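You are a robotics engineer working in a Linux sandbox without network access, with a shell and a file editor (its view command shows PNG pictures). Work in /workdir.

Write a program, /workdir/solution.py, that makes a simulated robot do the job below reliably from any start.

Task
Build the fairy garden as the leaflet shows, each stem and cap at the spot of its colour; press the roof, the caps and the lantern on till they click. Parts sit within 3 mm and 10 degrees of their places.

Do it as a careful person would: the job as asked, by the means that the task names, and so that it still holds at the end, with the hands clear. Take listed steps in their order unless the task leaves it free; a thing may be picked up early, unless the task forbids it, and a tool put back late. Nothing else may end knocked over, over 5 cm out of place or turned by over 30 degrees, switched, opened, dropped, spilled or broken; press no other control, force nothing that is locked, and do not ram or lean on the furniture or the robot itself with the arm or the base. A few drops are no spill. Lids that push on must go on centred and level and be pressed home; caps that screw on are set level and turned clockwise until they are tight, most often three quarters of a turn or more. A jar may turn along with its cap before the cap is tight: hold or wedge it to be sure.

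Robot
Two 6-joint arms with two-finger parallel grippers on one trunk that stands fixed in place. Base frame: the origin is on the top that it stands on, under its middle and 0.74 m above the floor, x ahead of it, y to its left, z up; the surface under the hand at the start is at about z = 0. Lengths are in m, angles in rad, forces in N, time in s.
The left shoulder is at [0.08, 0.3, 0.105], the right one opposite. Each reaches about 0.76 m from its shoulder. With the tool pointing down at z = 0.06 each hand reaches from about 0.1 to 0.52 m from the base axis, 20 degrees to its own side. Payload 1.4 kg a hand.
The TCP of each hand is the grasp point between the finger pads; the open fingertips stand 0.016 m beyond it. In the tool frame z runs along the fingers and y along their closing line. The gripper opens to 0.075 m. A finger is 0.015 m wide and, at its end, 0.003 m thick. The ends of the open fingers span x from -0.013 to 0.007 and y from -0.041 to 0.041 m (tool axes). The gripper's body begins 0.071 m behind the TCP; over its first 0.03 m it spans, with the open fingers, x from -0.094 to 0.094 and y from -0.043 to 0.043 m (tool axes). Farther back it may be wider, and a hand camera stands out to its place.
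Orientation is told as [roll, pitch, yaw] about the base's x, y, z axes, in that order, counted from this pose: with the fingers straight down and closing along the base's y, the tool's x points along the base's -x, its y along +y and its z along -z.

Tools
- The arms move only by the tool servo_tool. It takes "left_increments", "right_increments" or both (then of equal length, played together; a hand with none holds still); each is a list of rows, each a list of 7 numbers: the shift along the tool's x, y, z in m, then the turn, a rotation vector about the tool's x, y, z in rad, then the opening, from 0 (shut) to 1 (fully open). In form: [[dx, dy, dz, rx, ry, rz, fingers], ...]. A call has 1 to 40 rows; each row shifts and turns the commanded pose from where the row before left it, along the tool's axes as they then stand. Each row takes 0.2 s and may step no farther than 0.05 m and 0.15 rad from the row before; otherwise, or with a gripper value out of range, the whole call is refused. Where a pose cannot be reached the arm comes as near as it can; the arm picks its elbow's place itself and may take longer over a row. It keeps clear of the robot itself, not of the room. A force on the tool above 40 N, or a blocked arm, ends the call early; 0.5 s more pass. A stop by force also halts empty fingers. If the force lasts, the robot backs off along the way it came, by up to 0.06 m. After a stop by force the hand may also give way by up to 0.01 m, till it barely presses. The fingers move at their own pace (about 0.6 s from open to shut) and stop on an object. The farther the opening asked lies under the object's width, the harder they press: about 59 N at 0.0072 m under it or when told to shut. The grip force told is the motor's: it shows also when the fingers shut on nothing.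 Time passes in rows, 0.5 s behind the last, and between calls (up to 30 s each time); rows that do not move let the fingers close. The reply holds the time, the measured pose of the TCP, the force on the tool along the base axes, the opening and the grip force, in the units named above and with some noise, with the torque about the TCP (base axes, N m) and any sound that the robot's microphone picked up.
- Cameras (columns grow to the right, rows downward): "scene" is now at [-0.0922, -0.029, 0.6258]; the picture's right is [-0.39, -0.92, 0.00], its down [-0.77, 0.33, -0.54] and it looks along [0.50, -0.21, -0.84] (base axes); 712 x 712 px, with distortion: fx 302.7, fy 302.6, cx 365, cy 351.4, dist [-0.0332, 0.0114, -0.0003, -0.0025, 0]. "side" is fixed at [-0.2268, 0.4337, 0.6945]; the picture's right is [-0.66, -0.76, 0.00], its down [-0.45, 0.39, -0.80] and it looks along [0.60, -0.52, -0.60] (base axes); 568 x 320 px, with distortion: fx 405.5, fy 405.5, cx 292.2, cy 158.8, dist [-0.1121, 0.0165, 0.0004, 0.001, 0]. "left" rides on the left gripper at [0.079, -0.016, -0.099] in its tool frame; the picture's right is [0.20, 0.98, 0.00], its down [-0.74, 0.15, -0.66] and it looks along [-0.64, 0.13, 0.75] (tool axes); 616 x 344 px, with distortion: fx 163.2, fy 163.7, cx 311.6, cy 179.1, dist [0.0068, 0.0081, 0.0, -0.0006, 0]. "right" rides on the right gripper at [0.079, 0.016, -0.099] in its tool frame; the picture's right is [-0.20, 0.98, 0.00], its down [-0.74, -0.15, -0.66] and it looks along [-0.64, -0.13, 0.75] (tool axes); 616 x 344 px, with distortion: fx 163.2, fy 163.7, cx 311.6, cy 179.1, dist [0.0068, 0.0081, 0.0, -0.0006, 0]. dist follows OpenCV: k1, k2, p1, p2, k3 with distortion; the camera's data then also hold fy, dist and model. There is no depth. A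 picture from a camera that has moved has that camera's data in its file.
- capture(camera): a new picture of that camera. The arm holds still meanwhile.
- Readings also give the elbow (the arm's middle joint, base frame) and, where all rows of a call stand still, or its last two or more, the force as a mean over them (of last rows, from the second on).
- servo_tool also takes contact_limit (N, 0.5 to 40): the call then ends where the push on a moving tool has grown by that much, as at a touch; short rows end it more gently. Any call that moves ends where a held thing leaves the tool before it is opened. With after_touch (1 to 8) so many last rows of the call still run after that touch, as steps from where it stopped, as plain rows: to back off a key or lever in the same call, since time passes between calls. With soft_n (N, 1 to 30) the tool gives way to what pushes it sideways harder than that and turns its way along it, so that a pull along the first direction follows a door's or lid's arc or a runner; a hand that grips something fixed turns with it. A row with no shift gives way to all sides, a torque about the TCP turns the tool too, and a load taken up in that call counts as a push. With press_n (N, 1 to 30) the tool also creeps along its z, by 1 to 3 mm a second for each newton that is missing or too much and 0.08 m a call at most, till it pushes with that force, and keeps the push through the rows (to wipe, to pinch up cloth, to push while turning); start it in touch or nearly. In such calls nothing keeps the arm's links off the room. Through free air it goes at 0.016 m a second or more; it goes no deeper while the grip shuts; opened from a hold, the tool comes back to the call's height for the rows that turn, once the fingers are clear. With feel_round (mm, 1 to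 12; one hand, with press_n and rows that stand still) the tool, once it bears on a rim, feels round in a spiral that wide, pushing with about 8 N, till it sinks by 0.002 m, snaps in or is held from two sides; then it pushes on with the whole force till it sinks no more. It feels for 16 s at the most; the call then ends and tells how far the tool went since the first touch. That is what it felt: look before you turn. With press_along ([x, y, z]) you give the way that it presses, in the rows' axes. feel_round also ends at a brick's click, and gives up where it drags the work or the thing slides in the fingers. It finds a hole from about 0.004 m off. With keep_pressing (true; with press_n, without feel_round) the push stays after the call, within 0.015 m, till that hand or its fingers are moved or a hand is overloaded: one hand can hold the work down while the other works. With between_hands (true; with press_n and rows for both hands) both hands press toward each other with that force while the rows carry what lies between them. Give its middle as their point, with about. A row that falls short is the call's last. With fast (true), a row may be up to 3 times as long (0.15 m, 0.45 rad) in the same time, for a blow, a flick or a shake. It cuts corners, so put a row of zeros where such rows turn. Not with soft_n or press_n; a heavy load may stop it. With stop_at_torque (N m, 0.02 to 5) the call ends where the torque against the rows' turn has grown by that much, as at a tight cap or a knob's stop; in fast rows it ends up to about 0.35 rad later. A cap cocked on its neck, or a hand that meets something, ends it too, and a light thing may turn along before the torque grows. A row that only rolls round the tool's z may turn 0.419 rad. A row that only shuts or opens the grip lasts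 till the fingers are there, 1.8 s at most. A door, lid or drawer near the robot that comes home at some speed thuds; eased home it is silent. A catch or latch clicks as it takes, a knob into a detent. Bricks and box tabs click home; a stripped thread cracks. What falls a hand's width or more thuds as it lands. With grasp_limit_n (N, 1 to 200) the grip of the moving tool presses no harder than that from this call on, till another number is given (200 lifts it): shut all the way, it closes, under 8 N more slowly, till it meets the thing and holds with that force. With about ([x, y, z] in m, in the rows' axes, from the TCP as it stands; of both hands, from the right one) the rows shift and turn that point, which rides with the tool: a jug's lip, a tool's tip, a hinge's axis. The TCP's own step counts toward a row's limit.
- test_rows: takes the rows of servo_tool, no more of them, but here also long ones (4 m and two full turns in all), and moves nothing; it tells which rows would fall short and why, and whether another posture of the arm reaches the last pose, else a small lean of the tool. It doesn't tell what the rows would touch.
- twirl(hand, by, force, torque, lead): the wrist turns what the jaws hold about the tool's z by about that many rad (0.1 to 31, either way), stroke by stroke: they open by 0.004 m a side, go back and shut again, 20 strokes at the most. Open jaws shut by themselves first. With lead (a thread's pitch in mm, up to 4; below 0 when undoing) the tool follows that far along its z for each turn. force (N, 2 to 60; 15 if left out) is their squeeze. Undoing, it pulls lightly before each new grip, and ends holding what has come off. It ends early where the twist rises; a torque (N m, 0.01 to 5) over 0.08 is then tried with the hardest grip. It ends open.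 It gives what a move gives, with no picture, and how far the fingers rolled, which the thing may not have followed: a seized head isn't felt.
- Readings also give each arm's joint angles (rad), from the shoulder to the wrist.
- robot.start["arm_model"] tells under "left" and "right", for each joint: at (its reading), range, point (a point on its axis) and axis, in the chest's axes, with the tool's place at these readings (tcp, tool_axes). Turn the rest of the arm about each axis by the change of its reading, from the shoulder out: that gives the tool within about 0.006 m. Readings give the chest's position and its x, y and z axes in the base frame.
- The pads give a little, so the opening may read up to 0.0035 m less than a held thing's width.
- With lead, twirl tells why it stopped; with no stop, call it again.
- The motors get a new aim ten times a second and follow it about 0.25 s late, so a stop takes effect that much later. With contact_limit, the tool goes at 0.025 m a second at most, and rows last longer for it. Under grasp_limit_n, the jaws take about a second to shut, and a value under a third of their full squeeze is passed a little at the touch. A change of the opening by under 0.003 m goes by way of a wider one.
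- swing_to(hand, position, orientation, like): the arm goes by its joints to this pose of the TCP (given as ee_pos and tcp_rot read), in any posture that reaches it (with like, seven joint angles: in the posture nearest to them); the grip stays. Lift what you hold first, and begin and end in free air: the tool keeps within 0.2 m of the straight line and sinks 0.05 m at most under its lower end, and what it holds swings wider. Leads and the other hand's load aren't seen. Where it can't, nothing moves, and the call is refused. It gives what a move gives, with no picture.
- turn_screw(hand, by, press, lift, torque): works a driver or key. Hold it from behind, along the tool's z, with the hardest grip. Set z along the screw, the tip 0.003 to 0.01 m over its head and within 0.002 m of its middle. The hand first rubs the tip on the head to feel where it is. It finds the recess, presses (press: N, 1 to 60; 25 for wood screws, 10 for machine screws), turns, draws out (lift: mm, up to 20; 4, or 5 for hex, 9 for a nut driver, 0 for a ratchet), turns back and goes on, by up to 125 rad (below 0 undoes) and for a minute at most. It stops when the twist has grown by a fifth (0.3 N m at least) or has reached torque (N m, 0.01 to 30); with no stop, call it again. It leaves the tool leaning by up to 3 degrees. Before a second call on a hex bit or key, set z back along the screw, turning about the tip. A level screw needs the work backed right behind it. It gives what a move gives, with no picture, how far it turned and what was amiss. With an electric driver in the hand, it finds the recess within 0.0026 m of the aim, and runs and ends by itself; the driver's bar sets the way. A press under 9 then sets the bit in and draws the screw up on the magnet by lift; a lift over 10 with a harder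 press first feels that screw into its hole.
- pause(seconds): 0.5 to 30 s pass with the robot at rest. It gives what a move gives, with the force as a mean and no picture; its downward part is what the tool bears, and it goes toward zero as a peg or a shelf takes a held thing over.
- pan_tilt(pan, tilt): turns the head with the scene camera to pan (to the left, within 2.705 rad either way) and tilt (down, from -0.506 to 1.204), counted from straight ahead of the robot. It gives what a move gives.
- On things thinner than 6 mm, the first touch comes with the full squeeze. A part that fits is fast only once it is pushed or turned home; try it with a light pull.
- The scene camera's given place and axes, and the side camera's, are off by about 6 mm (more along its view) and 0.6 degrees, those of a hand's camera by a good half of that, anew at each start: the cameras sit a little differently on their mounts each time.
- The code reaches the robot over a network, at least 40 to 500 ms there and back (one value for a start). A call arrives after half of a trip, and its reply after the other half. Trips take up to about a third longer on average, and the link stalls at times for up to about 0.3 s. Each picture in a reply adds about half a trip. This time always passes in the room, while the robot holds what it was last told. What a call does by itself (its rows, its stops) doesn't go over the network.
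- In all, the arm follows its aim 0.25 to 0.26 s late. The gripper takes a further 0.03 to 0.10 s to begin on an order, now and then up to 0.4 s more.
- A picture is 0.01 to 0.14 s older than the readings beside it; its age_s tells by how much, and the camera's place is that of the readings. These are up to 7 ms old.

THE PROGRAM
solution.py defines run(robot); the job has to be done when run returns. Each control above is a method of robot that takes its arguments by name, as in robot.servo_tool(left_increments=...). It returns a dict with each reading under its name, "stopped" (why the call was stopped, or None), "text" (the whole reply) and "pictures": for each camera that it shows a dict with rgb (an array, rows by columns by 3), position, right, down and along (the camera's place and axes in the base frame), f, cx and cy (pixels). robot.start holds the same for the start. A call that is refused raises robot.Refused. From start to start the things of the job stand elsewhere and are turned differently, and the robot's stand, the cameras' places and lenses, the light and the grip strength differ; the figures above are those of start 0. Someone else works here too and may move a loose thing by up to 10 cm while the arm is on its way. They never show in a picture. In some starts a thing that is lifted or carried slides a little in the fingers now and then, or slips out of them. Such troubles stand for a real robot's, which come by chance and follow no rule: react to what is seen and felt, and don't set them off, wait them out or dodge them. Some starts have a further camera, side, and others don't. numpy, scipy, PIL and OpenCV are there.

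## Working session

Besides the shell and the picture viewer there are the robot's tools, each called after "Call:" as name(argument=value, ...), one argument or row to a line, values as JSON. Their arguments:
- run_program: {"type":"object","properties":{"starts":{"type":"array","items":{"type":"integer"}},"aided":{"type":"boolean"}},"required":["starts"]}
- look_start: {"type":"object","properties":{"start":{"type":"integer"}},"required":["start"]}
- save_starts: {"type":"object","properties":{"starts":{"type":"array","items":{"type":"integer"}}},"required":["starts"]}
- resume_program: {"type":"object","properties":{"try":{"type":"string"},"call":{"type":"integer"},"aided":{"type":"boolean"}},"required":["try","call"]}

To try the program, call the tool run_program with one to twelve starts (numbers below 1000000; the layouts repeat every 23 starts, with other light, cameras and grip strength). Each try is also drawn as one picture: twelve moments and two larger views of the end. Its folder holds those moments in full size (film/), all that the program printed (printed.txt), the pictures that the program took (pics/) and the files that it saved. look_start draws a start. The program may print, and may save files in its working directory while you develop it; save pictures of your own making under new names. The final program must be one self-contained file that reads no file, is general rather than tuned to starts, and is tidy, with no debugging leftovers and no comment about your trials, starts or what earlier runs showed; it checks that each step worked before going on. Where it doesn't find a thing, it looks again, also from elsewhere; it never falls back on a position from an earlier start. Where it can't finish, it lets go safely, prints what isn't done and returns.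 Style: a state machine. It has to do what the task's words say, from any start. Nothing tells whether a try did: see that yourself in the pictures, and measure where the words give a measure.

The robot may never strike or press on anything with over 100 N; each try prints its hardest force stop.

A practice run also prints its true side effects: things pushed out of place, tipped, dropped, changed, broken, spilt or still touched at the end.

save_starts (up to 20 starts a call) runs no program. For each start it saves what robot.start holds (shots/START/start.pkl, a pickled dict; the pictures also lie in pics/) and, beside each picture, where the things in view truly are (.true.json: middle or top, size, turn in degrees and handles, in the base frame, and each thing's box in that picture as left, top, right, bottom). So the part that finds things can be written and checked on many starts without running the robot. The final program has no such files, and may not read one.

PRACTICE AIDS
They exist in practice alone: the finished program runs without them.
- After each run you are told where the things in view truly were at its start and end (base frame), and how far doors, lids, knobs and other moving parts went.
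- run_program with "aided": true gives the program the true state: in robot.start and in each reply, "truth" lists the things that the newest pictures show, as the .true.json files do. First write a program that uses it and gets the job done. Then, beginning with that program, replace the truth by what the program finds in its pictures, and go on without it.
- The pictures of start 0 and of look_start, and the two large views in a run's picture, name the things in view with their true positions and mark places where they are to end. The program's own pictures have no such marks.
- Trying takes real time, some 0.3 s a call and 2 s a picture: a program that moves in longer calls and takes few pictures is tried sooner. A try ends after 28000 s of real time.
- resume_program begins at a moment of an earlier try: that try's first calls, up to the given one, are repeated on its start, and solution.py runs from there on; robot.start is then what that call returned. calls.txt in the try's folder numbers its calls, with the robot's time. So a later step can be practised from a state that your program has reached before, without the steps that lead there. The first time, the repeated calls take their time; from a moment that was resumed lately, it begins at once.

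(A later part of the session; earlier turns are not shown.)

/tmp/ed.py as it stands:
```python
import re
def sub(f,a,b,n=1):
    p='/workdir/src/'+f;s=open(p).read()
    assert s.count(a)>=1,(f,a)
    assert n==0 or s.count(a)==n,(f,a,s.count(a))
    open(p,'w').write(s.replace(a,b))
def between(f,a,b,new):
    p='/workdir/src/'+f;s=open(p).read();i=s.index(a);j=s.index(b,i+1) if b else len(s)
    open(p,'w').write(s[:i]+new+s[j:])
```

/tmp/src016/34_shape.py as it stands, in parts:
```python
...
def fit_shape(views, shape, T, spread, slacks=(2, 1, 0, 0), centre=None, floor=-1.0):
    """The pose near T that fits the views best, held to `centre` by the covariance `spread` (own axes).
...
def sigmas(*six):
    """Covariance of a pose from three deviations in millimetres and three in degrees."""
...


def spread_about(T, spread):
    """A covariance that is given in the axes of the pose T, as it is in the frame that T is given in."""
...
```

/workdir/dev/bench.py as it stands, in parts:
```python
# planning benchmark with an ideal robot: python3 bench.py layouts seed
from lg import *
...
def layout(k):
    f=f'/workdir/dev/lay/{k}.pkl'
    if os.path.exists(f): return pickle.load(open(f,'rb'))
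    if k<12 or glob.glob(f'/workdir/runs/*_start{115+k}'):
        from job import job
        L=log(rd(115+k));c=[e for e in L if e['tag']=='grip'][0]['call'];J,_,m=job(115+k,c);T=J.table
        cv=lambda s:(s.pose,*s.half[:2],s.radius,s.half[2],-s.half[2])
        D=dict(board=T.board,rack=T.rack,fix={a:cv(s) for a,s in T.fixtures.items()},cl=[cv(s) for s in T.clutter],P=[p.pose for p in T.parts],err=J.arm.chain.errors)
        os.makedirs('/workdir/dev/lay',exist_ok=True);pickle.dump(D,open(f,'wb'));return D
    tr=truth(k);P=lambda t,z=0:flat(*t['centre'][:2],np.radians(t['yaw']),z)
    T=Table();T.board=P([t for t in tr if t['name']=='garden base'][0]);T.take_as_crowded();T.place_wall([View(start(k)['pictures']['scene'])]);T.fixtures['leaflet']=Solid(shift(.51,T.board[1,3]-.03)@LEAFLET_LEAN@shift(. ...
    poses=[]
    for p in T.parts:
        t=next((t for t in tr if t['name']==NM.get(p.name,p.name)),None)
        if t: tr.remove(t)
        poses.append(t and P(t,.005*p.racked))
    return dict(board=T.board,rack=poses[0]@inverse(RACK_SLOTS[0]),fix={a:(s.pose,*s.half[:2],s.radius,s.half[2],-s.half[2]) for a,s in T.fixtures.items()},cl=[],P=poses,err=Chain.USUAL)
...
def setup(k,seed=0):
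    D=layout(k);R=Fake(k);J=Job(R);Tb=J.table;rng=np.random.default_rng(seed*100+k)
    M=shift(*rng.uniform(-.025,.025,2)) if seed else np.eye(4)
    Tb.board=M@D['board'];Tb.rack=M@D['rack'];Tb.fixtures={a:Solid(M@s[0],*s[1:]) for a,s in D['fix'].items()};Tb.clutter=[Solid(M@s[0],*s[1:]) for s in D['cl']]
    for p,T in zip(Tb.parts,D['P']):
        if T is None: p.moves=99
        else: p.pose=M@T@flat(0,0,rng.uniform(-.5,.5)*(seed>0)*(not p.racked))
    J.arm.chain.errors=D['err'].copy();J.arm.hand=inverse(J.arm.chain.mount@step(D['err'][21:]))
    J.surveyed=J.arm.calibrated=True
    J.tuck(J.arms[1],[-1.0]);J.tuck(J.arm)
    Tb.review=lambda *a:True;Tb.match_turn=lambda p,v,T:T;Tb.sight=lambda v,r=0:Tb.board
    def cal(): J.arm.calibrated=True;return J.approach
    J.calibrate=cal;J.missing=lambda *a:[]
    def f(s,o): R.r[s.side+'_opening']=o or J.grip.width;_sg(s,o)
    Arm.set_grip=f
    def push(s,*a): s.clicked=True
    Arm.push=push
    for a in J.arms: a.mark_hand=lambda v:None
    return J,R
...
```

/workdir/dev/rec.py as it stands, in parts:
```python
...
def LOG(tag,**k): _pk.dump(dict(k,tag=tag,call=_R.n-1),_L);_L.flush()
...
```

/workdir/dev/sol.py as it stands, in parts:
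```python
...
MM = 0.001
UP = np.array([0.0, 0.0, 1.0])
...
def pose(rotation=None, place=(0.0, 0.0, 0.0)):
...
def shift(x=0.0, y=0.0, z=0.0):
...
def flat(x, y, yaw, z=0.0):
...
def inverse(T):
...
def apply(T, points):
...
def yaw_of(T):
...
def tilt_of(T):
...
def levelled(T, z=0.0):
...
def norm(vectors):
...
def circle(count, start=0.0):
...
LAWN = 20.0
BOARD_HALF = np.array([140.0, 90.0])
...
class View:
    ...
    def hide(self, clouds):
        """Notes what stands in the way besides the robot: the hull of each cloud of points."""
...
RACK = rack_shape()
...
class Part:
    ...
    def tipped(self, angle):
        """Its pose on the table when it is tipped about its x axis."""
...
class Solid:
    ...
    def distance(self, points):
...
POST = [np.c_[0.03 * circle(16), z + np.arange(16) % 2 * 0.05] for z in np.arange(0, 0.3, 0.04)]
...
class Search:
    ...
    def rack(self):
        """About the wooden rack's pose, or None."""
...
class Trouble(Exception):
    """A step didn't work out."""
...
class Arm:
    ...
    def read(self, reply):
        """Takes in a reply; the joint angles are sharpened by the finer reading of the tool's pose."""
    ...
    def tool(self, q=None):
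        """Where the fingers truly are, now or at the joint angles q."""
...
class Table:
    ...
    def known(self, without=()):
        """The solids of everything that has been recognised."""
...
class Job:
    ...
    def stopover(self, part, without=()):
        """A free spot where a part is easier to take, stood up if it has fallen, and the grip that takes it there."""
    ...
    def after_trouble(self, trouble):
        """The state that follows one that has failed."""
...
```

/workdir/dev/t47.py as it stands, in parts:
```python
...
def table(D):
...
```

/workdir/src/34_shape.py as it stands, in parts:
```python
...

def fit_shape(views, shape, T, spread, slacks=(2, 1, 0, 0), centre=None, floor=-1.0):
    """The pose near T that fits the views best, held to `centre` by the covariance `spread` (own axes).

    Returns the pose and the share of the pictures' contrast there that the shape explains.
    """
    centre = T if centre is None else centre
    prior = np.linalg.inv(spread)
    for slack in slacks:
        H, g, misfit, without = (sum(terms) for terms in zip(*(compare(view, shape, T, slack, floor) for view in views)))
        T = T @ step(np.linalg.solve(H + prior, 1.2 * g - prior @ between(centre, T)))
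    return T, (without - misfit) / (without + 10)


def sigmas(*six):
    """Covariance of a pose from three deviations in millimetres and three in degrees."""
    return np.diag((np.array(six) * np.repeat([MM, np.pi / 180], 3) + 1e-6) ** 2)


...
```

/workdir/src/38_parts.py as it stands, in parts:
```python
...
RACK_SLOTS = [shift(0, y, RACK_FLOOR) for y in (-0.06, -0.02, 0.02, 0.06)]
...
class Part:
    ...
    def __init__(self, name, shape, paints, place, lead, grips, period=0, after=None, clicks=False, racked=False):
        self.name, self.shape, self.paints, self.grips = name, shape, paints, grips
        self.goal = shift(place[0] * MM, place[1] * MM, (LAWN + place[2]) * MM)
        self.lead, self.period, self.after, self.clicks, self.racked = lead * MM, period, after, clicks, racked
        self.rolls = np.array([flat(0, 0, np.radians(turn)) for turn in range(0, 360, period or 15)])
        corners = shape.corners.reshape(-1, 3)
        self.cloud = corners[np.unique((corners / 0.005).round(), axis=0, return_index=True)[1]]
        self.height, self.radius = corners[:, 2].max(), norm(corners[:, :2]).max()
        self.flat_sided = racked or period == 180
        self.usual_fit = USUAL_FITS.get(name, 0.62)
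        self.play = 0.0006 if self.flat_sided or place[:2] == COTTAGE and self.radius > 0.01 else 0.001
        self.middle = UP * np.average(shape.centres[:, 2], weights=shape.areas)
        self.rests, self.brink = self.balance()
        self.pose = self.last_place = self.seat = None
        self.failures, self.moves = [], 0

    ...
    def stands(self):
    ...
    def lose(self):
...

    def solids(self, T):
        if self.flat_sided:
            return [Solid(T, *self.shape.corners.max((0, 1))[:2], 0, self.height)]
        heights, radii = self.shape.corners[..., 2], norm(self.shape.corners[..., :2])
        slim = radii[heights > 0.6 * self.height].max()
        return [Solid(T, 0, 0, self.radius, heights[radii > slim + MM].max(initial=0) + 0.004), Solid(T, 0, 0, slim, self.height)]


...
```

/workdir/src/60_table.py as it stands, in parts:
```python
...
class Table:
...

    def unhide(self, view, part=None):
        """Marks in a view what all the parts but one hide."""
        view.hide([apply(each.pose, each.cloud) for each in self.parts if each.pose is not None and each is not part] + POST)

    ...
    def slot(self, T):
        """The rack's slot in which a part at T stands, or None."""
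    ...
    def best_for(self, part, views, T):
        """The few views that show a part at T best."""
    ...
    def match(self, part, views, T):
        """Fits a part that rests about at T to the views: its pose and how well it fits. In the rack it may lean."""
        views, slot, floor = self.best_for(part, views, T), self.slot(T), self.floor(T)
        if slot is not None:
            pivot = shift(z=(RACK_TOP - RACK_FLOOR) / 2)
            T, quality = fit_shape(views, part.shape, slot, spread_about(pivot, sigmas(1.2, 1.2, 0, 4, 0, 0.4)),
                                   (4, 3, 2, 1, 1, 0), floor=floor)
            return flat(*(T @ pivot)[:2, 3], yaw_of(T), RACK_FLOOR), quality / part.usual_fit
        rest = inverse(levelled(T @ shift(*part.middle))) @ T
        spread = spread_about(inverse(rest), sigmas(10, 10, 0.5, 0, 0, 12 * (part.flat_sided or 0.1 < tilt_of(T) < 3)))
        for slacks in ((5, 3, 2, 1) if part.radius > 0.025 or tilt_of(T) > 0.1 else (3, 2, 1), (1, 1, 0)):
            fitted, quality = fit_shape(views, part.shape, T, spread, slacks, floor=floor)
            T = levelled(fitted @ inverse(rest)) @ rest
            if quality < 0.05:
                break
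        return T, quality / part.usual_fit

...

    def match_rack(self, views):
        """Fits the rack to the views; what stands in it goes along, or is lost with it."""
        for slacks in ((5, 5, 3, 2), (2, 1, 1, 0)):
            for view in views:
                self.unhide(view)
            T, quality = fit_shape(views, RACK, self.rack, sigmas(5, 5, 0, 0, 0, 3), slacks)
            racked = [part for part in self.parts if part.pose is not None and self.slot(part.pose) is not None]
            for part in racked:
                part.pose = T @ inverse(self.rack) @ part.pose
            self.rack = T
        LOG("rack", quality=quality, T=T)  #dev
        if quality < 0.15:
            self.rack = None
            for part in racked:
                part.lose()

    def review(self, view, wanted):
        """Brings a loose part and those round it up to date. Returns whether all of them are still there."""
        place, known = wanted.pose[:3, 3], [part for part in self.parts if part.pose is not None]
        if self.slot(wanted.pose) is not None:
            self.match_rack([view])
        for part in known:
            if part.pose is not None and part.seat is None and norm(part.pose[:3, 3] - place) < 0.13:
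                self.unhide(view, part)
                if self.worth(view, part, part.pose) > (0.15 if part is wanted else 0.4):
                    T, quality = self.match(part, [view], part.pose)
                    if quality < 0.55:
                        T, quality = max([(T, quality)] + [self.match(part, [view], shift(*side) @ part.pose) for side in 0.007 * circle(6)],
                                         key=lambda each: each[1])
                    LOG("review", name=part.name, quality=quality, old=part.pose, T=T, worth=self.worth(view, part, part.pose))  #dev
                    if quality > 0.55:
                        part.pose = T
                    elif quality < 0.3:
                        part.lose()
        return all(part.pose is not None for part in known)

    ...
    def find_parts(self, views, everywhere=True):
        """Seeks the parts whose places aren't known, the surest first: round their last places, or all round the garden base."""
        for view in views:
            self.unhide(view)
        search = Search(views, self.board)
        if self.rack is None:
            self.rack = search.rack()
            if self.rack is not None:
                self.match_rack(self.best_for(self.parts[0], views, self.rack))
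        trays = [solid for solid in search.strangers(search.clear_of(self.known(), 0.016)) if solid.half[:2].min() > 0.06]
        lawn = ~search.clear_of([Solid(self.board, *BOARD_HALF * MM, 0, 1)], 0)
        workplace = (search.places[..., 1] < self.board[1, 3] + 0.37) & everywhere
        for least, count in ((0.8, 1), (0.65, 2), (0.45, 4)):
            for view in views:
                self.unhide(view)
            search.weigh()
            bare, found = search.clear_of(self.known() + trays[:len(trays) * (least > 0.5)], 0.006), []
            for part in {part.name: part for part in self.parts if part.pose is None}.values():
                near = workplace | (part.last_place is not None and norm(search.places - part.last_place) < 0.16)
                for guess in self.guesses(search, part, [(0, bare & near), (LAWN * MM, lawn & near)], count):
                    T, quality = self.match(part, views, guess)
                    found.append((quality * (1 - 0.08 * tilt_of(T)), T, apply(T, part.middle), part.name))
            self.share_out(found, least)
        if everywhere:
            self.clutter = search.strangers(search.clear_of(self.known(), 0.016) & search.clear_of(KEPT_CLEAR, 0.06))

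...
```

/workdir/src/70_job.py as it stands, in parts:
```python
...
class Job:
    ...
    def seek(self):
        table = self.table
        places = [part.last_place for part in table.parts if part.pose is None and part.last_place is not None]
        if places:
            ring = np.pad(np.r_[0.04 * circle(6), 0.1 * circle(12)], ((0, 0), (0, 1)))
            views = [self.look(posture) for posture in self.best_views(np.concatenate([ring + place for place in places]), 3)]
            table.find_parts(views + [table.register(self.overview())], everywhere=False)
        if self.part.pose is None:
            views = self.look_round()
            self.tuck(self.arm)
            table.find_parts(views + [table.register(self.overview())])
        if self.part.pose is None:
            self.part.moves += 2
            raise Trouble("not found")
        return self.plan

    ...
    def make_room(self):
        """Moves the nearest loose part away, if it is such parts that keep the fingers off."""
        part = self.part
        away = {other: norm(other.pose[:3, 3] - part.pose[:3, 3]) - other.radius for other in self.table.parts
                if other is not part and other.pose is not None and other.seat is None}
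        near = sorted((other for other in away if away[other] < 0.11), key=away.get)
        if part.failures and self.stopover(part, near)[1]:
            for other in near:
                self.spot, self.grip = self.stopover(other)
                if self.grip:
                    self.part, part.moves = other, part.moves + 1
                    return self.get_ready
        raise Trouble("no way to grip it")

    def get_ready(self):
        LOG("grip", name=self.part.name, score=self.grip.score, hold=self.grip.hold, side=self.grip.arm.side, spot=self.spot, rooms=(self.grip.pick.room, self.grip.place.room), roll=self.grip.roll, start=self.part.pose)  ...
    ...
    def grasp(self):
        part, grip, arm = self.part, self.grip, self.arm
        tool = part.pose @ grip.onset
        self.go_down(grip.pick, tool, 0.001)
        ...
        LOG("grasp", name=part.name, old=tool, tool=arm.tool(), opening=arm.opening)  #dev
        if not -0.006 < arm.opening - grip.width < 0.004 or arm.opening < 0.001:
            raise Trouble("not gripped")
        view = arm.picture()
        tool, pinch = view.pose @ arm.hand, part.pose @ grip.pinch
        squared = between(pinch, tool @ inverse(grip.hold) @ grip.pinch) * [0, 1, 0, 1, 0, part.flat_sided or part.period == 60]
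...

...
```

View /workdir/dev/a.png

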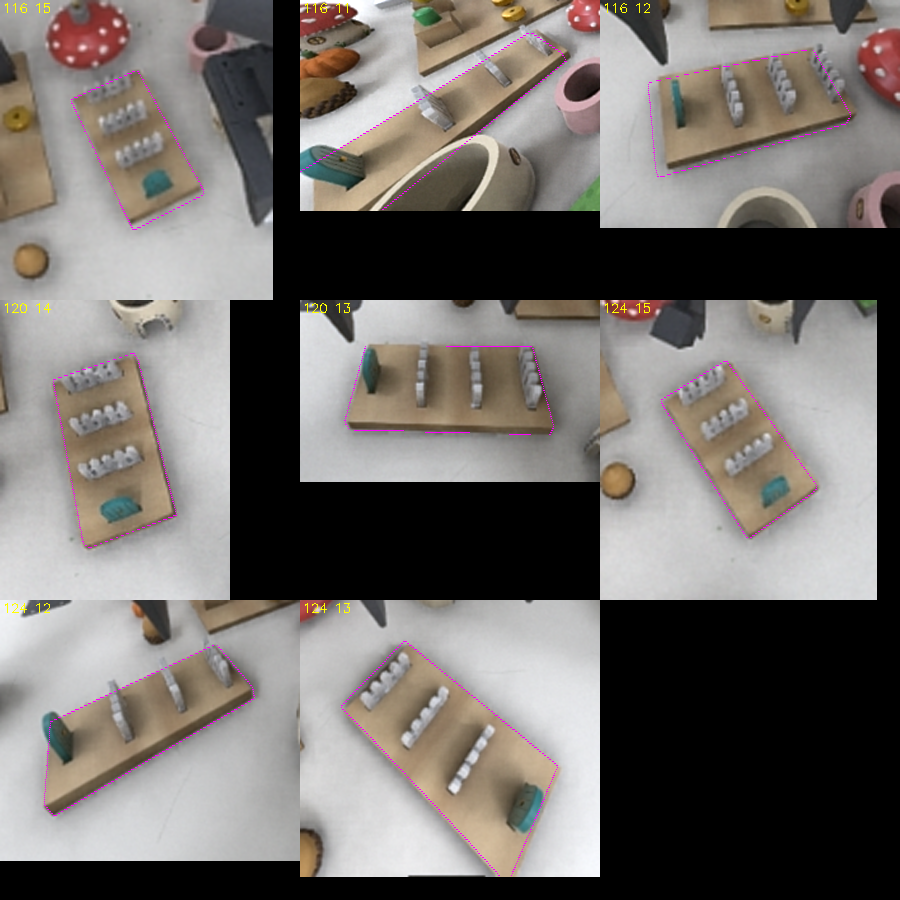

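```bash
cd /tmp; cat > e5.py <<'E'
from ed import *
sub('60_table.py','''            T, quality = fit_shape(views, part.shape, slot, spread_about(pivot, sigmas(1.2, 1.2, 0, 4, 0, 0.4)),
                                   (4, 3, 2, 1, 1, 0), floor=floor)
''','''            spread = spread_about(pivot, sigmas(1.2, 1.2, 0, 4, 0, 0.4))
            T, quality = max((fit_shape([view], part.shape, slot, spread, (4, 3, 2, 1, 1, 0), floor) for view in views),
                             key=lambda fit: fit[1])
''')
sub('60_table.py','slacks, floor=floor)','slacks, floor)')
sub('34_shape.py','slacks=(2, 1, 0, 0), centre=None, floor=-1.0):','slacks, floor=-1.0):')
sub('34_shape.py','held to `centre` by the covariance','held to T by the covariance')
sub('34_shape.py','''    centre = T if centre is None else centre
    prior = np.linalg.inv(spread)''','''    centre, prior = T, np.linalg.inv(spread)''')
sub('60_table.py','''    def unhide(self, view, part=None):
        """Marks in a view what all the parts but one hide."""
        view.hide([apply(each.pose, each.cloud) for each in self.parts if each.pose is not None and each is not part] + POST)''','''    def unhide(self, view, part=None, clouds=()):
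        """Marks in a view what all the parts but one hide, and what further clouds of points do."""
        view.hide([*POST, *clouds, *(apply(each.pose, each.cloud) for each in self.parts if each.pose is not None and each is not part)])''')
sub('60_table.py','''        for slacks in ((5, 5, 3, 2), (2, 1, 1, 0)):
            for view in views:
                self.unhide(view)''','''        unseen = [part for part in self.parts if part.racked and part.pose is None]
        for slacks in ((5, 5, 3, 2), (2, 1, 1, 0)):
            for view in views:
                self.unhide(view, clouds=[apply(self.rack @ slot, part.cloud) for slot in RACK_SLOTS for part in unseen[:2]])''')
# decoys
sub('38_parts.py','self.failures, self.moves = [], 0','self.failures, self.decoys, self.moves = [], [], 0')
sub('38_parts.py','''    def solids(self, T):''','''    def doubt(self):
        """Gives up a pose that has led to nothing, and trusts it less if it is found again."""
        self.decoys.append(self.pose)
        self.lose()

    def trust(self, T):
        """How much a find at T counts: less where it has fallen over, or was sought in vain."""
        return (1 - 0.08 * tilt_of(T)) * 0.8 ** sum(norm(T[:3, 2:] - each[:3, 2:]) @ [0.03, 1] < 0.02 for each in self.decoys)

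    def solids(self, T):'''.replace("norm(T[:3, 2:] - each[:3, 2:]) @ [0.03, 1] < 0.02","norm(T[:3, 3] - each[:3, 3]) < 0.02"))
sub('60_table.py','quality * (1 - 0.08 * tilt_of(T))','quality * part.trust(T)')
sub('70_job.py','''                    return self.get_ready
        raise Trouble("no way to grip it")''','''                    return self.get_ready
        if part.failures:
            part.doubt()
        raise Trouble("no way to grip it")''')
sub('70_job.py','''or arm.opening < 0.001:
            raise Trouble("not gripped")''','''or arm.opening < 0.001:
            if part.failures or not part.stands():
                part.doubt()
            raise Trouble("not gripped")''')
sub('70_job.py','''        if places:
            ring''','''        if self.part.racked and table.rack is not None:
            places.append(table.rack[:3, 3])
        if places:
            ring''')
E
python e5.py; cd /workdir; grep -n "floor=" src/*.py; ./build.sh rec.py; cd dev;  export OMP_NUM_THREADS=1 OPENBLAS_NUM_THREADS=1; (python t58.py 115 116 117 118 119 120 121 122 123 124 125 126  > /tmp/o1 2>&1 &); python t58.py 128 132 127 129 130 131 133 134 135 136 137 145 | cut -c1-4,30-; sleep 10; cut -c1-4,30- /tmp/o1; python t47.py 128,132 | cut -c1-200
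```

```text
src/34_shape.py:82:def compare(view, shape, T, slack, floor=-1.0):
src/34_shape.py:132:def fit_shape(views, shape, T, spread, slacks, floor=-1.0):
src/70_job.py:159:                               floor=self.table.floor(tool @ self.held))
src/70_job.py:182:                               (2, 1, 1, 0, 0), floor=self.table.floor(part.pose))
128 .02 [('rack', 0.52), ('bridge', 0.6)] missing []
132 0 [('rack', 0.56)] missing []
127 1 [('rack', 0.57)] missing []
129 .01 [('rack', 0.42)] missing []
130 0 [('rack', 0.55)] missing []
131 0 [('rack', 0.55)] missing []
133 0 [('rack', 0.62)] missing []
134 00 [('rack', 0.5)] missing []
135 0 [('rack', 0.55), ('short stem', 0.73)] missing []
136 1 [('rack', 0.44), ('door', 0.72), ('fence', 0.69)] missing []
137 0 [('rack', 0.52)] missing []
145 1 [('rack', 0.56), ('lantern', 0.68), ('fence', 0.68)] missing []
115 00 [('rack', 0.5)] missing []
116 0 [('rack', 0.28), ('door', 0.55)] missing ['fence', 'fence', 'fence']
117 1 [('rack', 0.55)] missing []
118 01 [('rack', 0.64), ('short stem', 0.7)] missing []
119 0 [('rack', 0.56), ('blue cap', 0.74)] missing []
120 1 [('rack', 0.62), ('blue cap', 0.69)] missing []
121 1 [('rack', 0.59), ('fence', 0.69)] missing []
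122 1 [('rack', 0.54)] missing []
123 00 [('rack', 0.53), ('yellow cap', 0.49)] missing ['blue cap']
124 .01 [('rack', 0.55)] missing []
125 .02 [('rack', 0.46)] missing []
126 1 [('rack', 0.6)] missing []
128 38 None 11s 19 [('bridge', 0.6, array([ 0.102, -0.585,  0.   ]), 0)] missing []
128 57 None 1s 1 [('door', 0.56, array([ 0.092, -0.058,  0.005]), 0)] missing []
128 140 None 1s 0 [] missing ['door']
128 160 None 1s 1 [('door', 0.47, array([ 0.092, -0.058,  0.005]), 0)] missing []
128 759 False 2s 2 [('fence', 0.95, array([ 0.215, -0.092,  0.005]), 0), ('door', 0.72, array([ 0.097, -0.06 ,  0.005]), 0)] missing []
132 39 None 6s 19 [] missing []
132 235 False 1s 1 [('chimney pot', 1.06, array([ 0.459, -0.281,  0.   ]), 0)] missing []
132 645 False 2s 1 [('fence', 1.32, array([ 0.303, -0.069,  0.005]), 0)] missing []
```

```bash
cd /tmp; cat > e6.py <<'E'
from ed import *
between('60_table.py','    def match_rack','    def review','''    def fit_rack(self, views, T):
        unseen = [part for part in self.parts if part.racked and part.pose is None]
        for slacks in ((5, 5, 3, 2), (2, 1, 1, 0)):
            for view in views:
                self.unhide(view, clouds=[apply(T @ slot, part.cloud) for slot in RACK_SLOTS for part in unseen[:2]])
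            T, quality = fit_shape(views, RACK, T, sigmas(5, 5, 0, 0, 0, 3), slacks)
        return T, quality

    def match_rack(self, views):
        """Fits the rack to the views; what stands in it goes along, or is lost with it."""
        T, quality = self.fit_rack(views, self.rack)
        if quality < 0.45:
            T, quality = best_fit([(T, quality)] + [self.fit_rack(views, self.rack @ shift(*side)) for side in 0.012 * circle(4)])
        LOG("rack", quality=quality, T=T)  #dev
        for part in self.parts:
            if part.pose is not None and self.slot(part.pose) is not None:
                part.pose = T @ inverse(self.rack) @ part.pose
                if quality < 0.15:
                    part.lose()
        self.rack = T if quality >= 0.15 else None

''')
sub('34_shape.py','def sigmas','''def best_fit(fits):
    return max(fits, key=lambda fit: fit[1])


def sigmas''')
sub('60_table.py','''            T, quality = max((fit_shape([view], part.shape, slot, spread, (4, 3, 2, 1, 1, 0), floor) for view in views),
                             key=lambda fit: fit[1])''','''            T, quality = best_fit(fit_shape([view], part.shape, slot, spread, (4, 3, 2, 1, 1, 0), floor) for view in views)''')
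sub('60_table.py','''max([(T, quality)] + [self.match(part, [view], shift(*side) @ part.pose) for side in 0.007 * circle(6)],
                                         key=lambda each: each[1])''','''best_fit([(T, quality)] + [self.match(part, [view], shift(*side) @ part.pose)
                                                                for side in 0.007 * circle(6)])''')
sub('60_table.py','''            self.rack = search.rack()
            if self.rack is not None:
                self.match_rack(self.best_for(self.parts[0], views, self.rack))''','''            self.rack = search.rack()
        unseen = [part for part in self.parts if part.racked and part.pose is None]
        if self.rack is not None and unseen:
            self.match_rack(self.best_for(unseen[0], views, self.rack))''')
E
python e6.py; cd /workdir; ./build.sh rec.py; cd dev;  export OMP_NUM_THREADS=1 OPENBLAS_NUM_THREADS=1; python t58.py 116 136 129; python t47.py 128 | cut -c1-200; python t56.py 116
```

```text
116 -0.698 0.01 -> -0.696 0.00 [('rack', 0.47)] missing []
136 -0.603 0.00 -> -0.597 0.01 [('rack', 0.56)] missing []
129 -0.600 -0.01 -> -0.596 -0.01 [('rack', 0.6)] missing []
128 38 None 11s 19 [('bridge', 0.6, array([ 0.102, -0.585,  0.   ]), 0)] missing []
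128 57 None 1s 1 [('door', 0.7, array([ 0.093, -0.059,  0.005]), 0)] missing []
128 140 None 1s 1 [('door', 0.59, array([ 0.093, -0.059,  0.005]), 0)] missing []
128 160 None 1s 1 [('door', 0.7, array([ 0.094, -0.058,  0.005]), 0)] missing []
128 759 False 2s 2 [('door', 0.84, array([ 0.094, -0.058,  0.005]), 0), ('fence', 1.03, array([ 0.211, -0.088,  0.005]), 0)] missing []
116 rack [0.295  0.0061] -81.29860074480642 true [0.2914 0.0081] -81.0
[0.31, 0.0, 0.37, 0.0, 0.0, 0.0, 0.0, 0.0, 0.1, 0.0, 0.0, 0.56, 0.8, 0.25, 0.45, 0.46]
15 (1.4 -6.4 -0.0|-0.0 0.0 -0.8)
11 (1.3 0.5 -0.0|0.0 -0.0 -0.5)
12 (-1.6 -0.2 -0.0|-0.0 -0.0 -0.3)
  slot 0 1.07 [(14, 1.06), (15, 1.03), (12, 1.07)]
  slot 1 1.03 [(15, 0.93), (11, 0.92), (12, 1.03)]
  slot 2 0.98 [(15, 0.76), (11, 0.82), (12, 0.98)]
  slot 3 0.82 [(15, 0.78), (11, 0.82), (12, 0.57)]
```

```bash
cd /workdir/dev;  export OMP_NUM_THREADS=1 OPENBLAS_NUM_THREADS=1; python - <<'E'
s=open('bench.py').read()
s=s.replace("    M=shift(*rng","    if 'wall' in D['fix']: D['fix']['wall']=(shift(.25,round(D['fix']['wall'][0][1,3]*20)/20+.002),1,.206,0,1)\n    M=shift(*rng")
open('bench.py','w').write(s)
E
(timeout 570 python bench.py "range(0,23,2)" "[0]" > /tmp/o1 2>&1 &); timeout 560 python bench.py "range(1,23,2)" "[0]"; sleep 15; cat /tmp/o1
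```

```text
1/0 cpu 7  [short stem r-11 p-0.60] [blue cap r-16 p-0.75] LEFT []
3/0 cpu 8  [door l-12 p-0.05] [tea light l-6 p-0.15] [lower storey l-6 p-0.15] [upper storey l-6 p-0.15] [roof l-8 p-0.45] [chimney pot l-9 p-0.45] [bridge r-11 p-0.05 STOP] [fence l-9 p0.00] [fence l-6 p-0.05] [fence l-16 p0.30] LEFT []
5/0 cpu 6  [roof r-11 p-0.75] LEFT []
7/0 cpu 5  [stump r-16 p-0.75] LEFT ['lantern']
9/0 cpu 6  [tea light r-16 p0.45] [lamp post r-8 p-0.60] [blue cap r-13 p-0.75] [stump r-10 p-0.75] LEFT []
11/0 cpu 6  [stump r-10 p-0.60] LEFT []
13/0 cpu 6  [roof r-8 p-0.60] [lantern r-12 p-0.60] [blue cap r-12 p-0.75] [stump r-9 p-0.60] LEFT []
15/0 cpu 7  [lantern r-13 p-0.60] [stump r-11 p-0.60] LEFT []
17/0 cpu 7  [blue cap r-12 p-0.75] [stump r-10 p-0.60] LEFT []
19/0 cpu 6  [stump r-10 p-0.60] [fence r-14 p-0.45] LEFT []
21/0 cpu 7  [roof r-11 p-0.75] [short stem r-13 p-0.75] LEFT []
0/0 cpu 6  [roof r-10 p-0.60] LEFT []
2/0 cpu 6  [lamp post r-10 p-0.60] [blue cap r-12 p-0.75] [stump r-14 p-0.75] LEFT []
4/0 cpu 6  [stump r-9 p-0.60] LEFT []
6/0 cpu 7  [door l-12 p-0.05] [tea light l-6 p-0.15] [lower storey l-6 p-0.15] [upper storey l-6 p-0.15] [roof l-7 p-0.30] [chimney pot l-9 p-0.45] [short stem r-15 p-0.75] [bridge r-7 p0.05 STOP] [fence l-9 p0.00] [fence l-8 p0.10] [fence l-14 p0.10] LEFT []
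8/0 cpu 8  [yellow cap l-17 p0.15 STOP] LEFT []
10/0 cpu 6  [stump r-12 p-0.60] LEFT []
12/0 cpu 6  [roof r-9 p-0.60] [short stem r-11 p-0.60] [stump r-11 p-0.60] LEFT []
14/0 cpu 7  [roof r-8 p-0.60] [stump r-8 p-0.60] LEFT []
16/0 cpu 7  [stump r-11 p-0.60] [bridge r-11 p-0.55] LEFT []
18/0 cpu 9  [roof r-9 p-0.60] [lantern r-11 p-0.60] [blue cap r-10 p-0.60] [stump r-13 p-0.75] [bridge r-7 p-0.05 STOP] LEFT []
20/0 cpu 7  LEFT []
22/0 cpu 6  [roof r-8 p-0.60] [blue cap r-12 p-0.60] [stump r-17 p-0.75] LEFT []
```

```bash
cd /workdir/dev;  export OMP_NUM_THREADS=1 OPENBLAS_NUM_THREADS=1; rm lay/7.pkl; sed -i 's/L=log(rd(115+k));c=/S=145 if k==7 else 115+k;L=log(rd(S));c=/; s/job(115+k,c)/job(S,c)/' bench.py; cat > bench2.py <<'E'
# fallen parts: python bench2.py part-indices n
from bench import *
for i in eval(sys.argv[1]):
    res=[]
    for n in range(int(sys.argv[2])):
        rng=np.random.default_rng(i*100+n);k=int(rng.choice([0,1,2,4,5,9,10,11,12,15,16,19,20,22]));J,R=setup(k);T=J.table;p=T.parts[i]
        for o in T.parts[:i]: o.seat=o.goal;o.pose=T.board@o.goal
        for o in T.parts[i+1:]: o.moves=99
        rests=p.rests[(abs(p.rests)>.1)&(abs(p.rests)<3)]
        if not len(rests): break
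        a=rng.choice(rests)
        while 1:
            u=rng.uniform();c=(1-u)*p.pose[:3,3]+u*(T.board@p.goal)[:3,3]+rng.normal(0,.03,3)
            e=abs(apply(inverse(T.board),c)[:2])-BOARD_HALF*MM;z=LAWN*MM*(e.max()<0)
            P=flat(*c[:2],rng.uniform(0,7),z)@p.tipped(a)
            if abs(e.max())>.015 and min(s.distance(apply(P,p.cloud)+UP*.002).min() for s in T.known([p]))>.001: break
        p.pose=P
        def seek():
            if p.pose is None: p.pose=S['P']
            return J.plan
        S={'P':P};J.seek=seek;rel=J.release
        def release():
            W=J.arm.tool()@J.held;r=rel()
            if J.spot is not None and J.part is p: S['P']=levelled(W) if tilt_of(W)<p.brink else W
            return r
        J.release=release
        st=J.choose;t=time.process_time();out='';sol.print=lambda *a:None
        while st:
            if st==J.grasp: g=J.grip;out+=f"[{'' if J.part is p else J.part.name}{J.arm.side[0]}{g.score:.0f}{'/%.0f'%np.degrees(tilt_of(g.roll)) if J.spot is not None else ''}{' s%.1f'%norm(between(g.hold,g.onset)[3:]) if not np.allclose(g.hold,g.onset) else ''}]"
            try: st=st()
            except Trouble as e: out+='!'+('' if 'no way' in str(e) else str(e));st=J.after_trouble(e)
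        res.append(('OK' if p.seat is not None else '--')+out+'%.0fs'%(time.process_time()-t))
    print(p.name,np.degrees(p.rests).round(),'brink',np.degrees(p.brink).round(),' '.join(res),flush=True)
E
(timeout 570 python bench2.py "[0,2,4,6,8,10,14,16]" 5 > /tmp/o1 2>&1 &); timeout 560 python bench2.py "[1,3,5,7,9,11,15]" 5; sleep 15; cat /tmp/o1
```

```text
tea light [  0.  90. 133.] brink 65.0 OK[r-33/49][r-6]5s OK[r-31/49][r-6]3s --!!!!!!!!!!the arm was held up24s OK[r-15/0][r-6]2s OK[r-42/90][r-19/16][r-6]5s
upper storey [  0.  94. 180.] brink 48.0 OK[r-22/24][r-7]3s OK[r-48/36 s0.5][r-7]14s OK[r-47/36][r-7]4s OK[r-22/24][r-6]3s --!!!!!!!!!!the arm was held up138s
chimney pot [  0.  90. 180.] brink 38.0 OK[r-23/9][r-8]3s OK[r-23/9][r-8]3s OK[r-19/9 s0.2][r-8]4s OK[r-36/28][r-8]3s --!!!!!!!!!!the arm was held up19s
tall stem [ 0. 95.] brink 21.0 --!!!!!!!!!!the arm was held up165s OK[r-27/16 s0.5][r-6]11s OK[r-20/10][r-6]3s OK[r-25/5][r-6]3s OK[r-21/16][r-6]2s
door [-89.   0.  89.] brink 7.0 OK[r-29/5 s0.5][r-7]20s --!!!!!!!!!!the arm was held up317s --!!!!!!!!!!the arm was held up156s OK[r-22/5 s0.2][r-6]5s OK[r-24/5][r-6]4s
lower storey [  0.  88. 180.] brink 45.0 OK[l-25/11][r-7]5s OK[l-28/23][r-7]3s OK[r-28/34][r-6]5s OK[r-45/23][r-7]6s OK[r-37/23][r-7]6s
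```

```bash
cd /workdir/dev;  export OMP_NUM_THREADS=1 OPENBLAS_NUM_THREADS=1; cat > t59.py <<'E'
from bench import *
J,R=setup(0);T=J.table
for o in T.parts: o.pose=None
for i in eval(sys.argv[1]):
    p=T.parts[i];out=''
    for a in p.rests[p.rests>.1][:1]:
      for yaw in range(0,360,30):
        p.pose=flat(.3,T.board[1,3]+.22,np.radians(yaw)+yaw_of(T.board))@p.tipped(a);t=time.process_time()
        spot,g=J.stopover(p);out+=f" {yaw}:"+('%.0f/%.0f'%(g.score,np.degrees(tilt_of(g.roll))) if g else '-')
    print(p.name,np.degrees(p.rests).round(),np.degrees(p.brink).round(),out,flush=True)
E
(timeout 570 python t59.py "[0,3,4,6,14]" > /tmp/o1 2>&1 &); timeout 560 python t59.py "[7,10,11,15,16]"; sleep 25; cat /tmp/o1
```

```text
tall stem [ 0. 95.] 21.0  0:-17/5 30:-16/5 60:-18/10 90:-20/10 120:-22/10 150:-29/16 180:-37/16 210:-27/10 240:-38/16 270:-23/10 300:-22/10 330:-19/5
lantern [ 0. 90.] 38.0  0:- 30:- 60:- 90:- 120:- 150:- 180:- 210:- 240:- 270:- 300:- 330:-
purple cap [  0. 173.] 69.0  0:- 30:- 60:- 90:- 120:- 150:- 180:- 210:- 240:- 270:- 300:- 330:-
bridge [  0.  90. 180.] 35.0  0:-23/9 30:-23/18 60:-27/18 90:-29/18 120:-29/18 150:-32/18 180:-43/26 210:-45/26 240:- 270:-30/26 300:-29/26 330:-28/9
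fence [ 0. 90.] 10.0  0:- 30:- 60:- 90:- 120:- 150:- 180:- 210:- 240:- 270:- 300:- 330:-
door [-89.   0.  89.] 7.0  0:-26/5 30:-18/5 60:-23/5 90:- 120:- 150:- 180:- 210:-32/5 240:- 270:-28/5 300:-27/5 330:-25/5
upper storey [  0.  94. 180.] 48.0  0:-19/0 30:-16/0 60:-20/12 90:-22/12 120:-22/12 150:-30/36 180:-38/36 210:-33/12 240:-40/24 270:-40/36 300:-28/24 330:-21/0/workdir/dev/sol.py:1433: RuntimeWarning: invalid value encountered in arcsin
  pitches = np.arcsin(holds[:, 2, 0])
```

```bash
cd /workdir && wc -l src/*.py && ls runs | tail -30
```

```text
    99 src/00_head.py
    48 src/10_board.py
   131 src/20_chain.py
   139 src/30_view.py
    11 src/32_paints.py
   157 src/34_shape.py
   110 src/36_kit.py
   106 src/38_parts.py
    35 src/40_findboard.py
    74 src/42_room.py
    94 src/44_search.py
   117 src/46_body.py
   208 src/50_arm.py
   146 src/55_grip.py
   237 src/60_table.py
   578 src/70_job.py
  2290 total
014_start94
015_start1
015_start4
016_start115
016_start116
016_start117
016_start118
016_start119
016_start120
016_start121
016_start122
016_start123
016_start124
016_start125
016_start126
017_start0
017_start1
017_start3
018_start127
018_start128
018_start129
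018_start130
018_start131
018_start132
018_start133
018_start134
018_start135
018_start136
018_start137
018_start145
```

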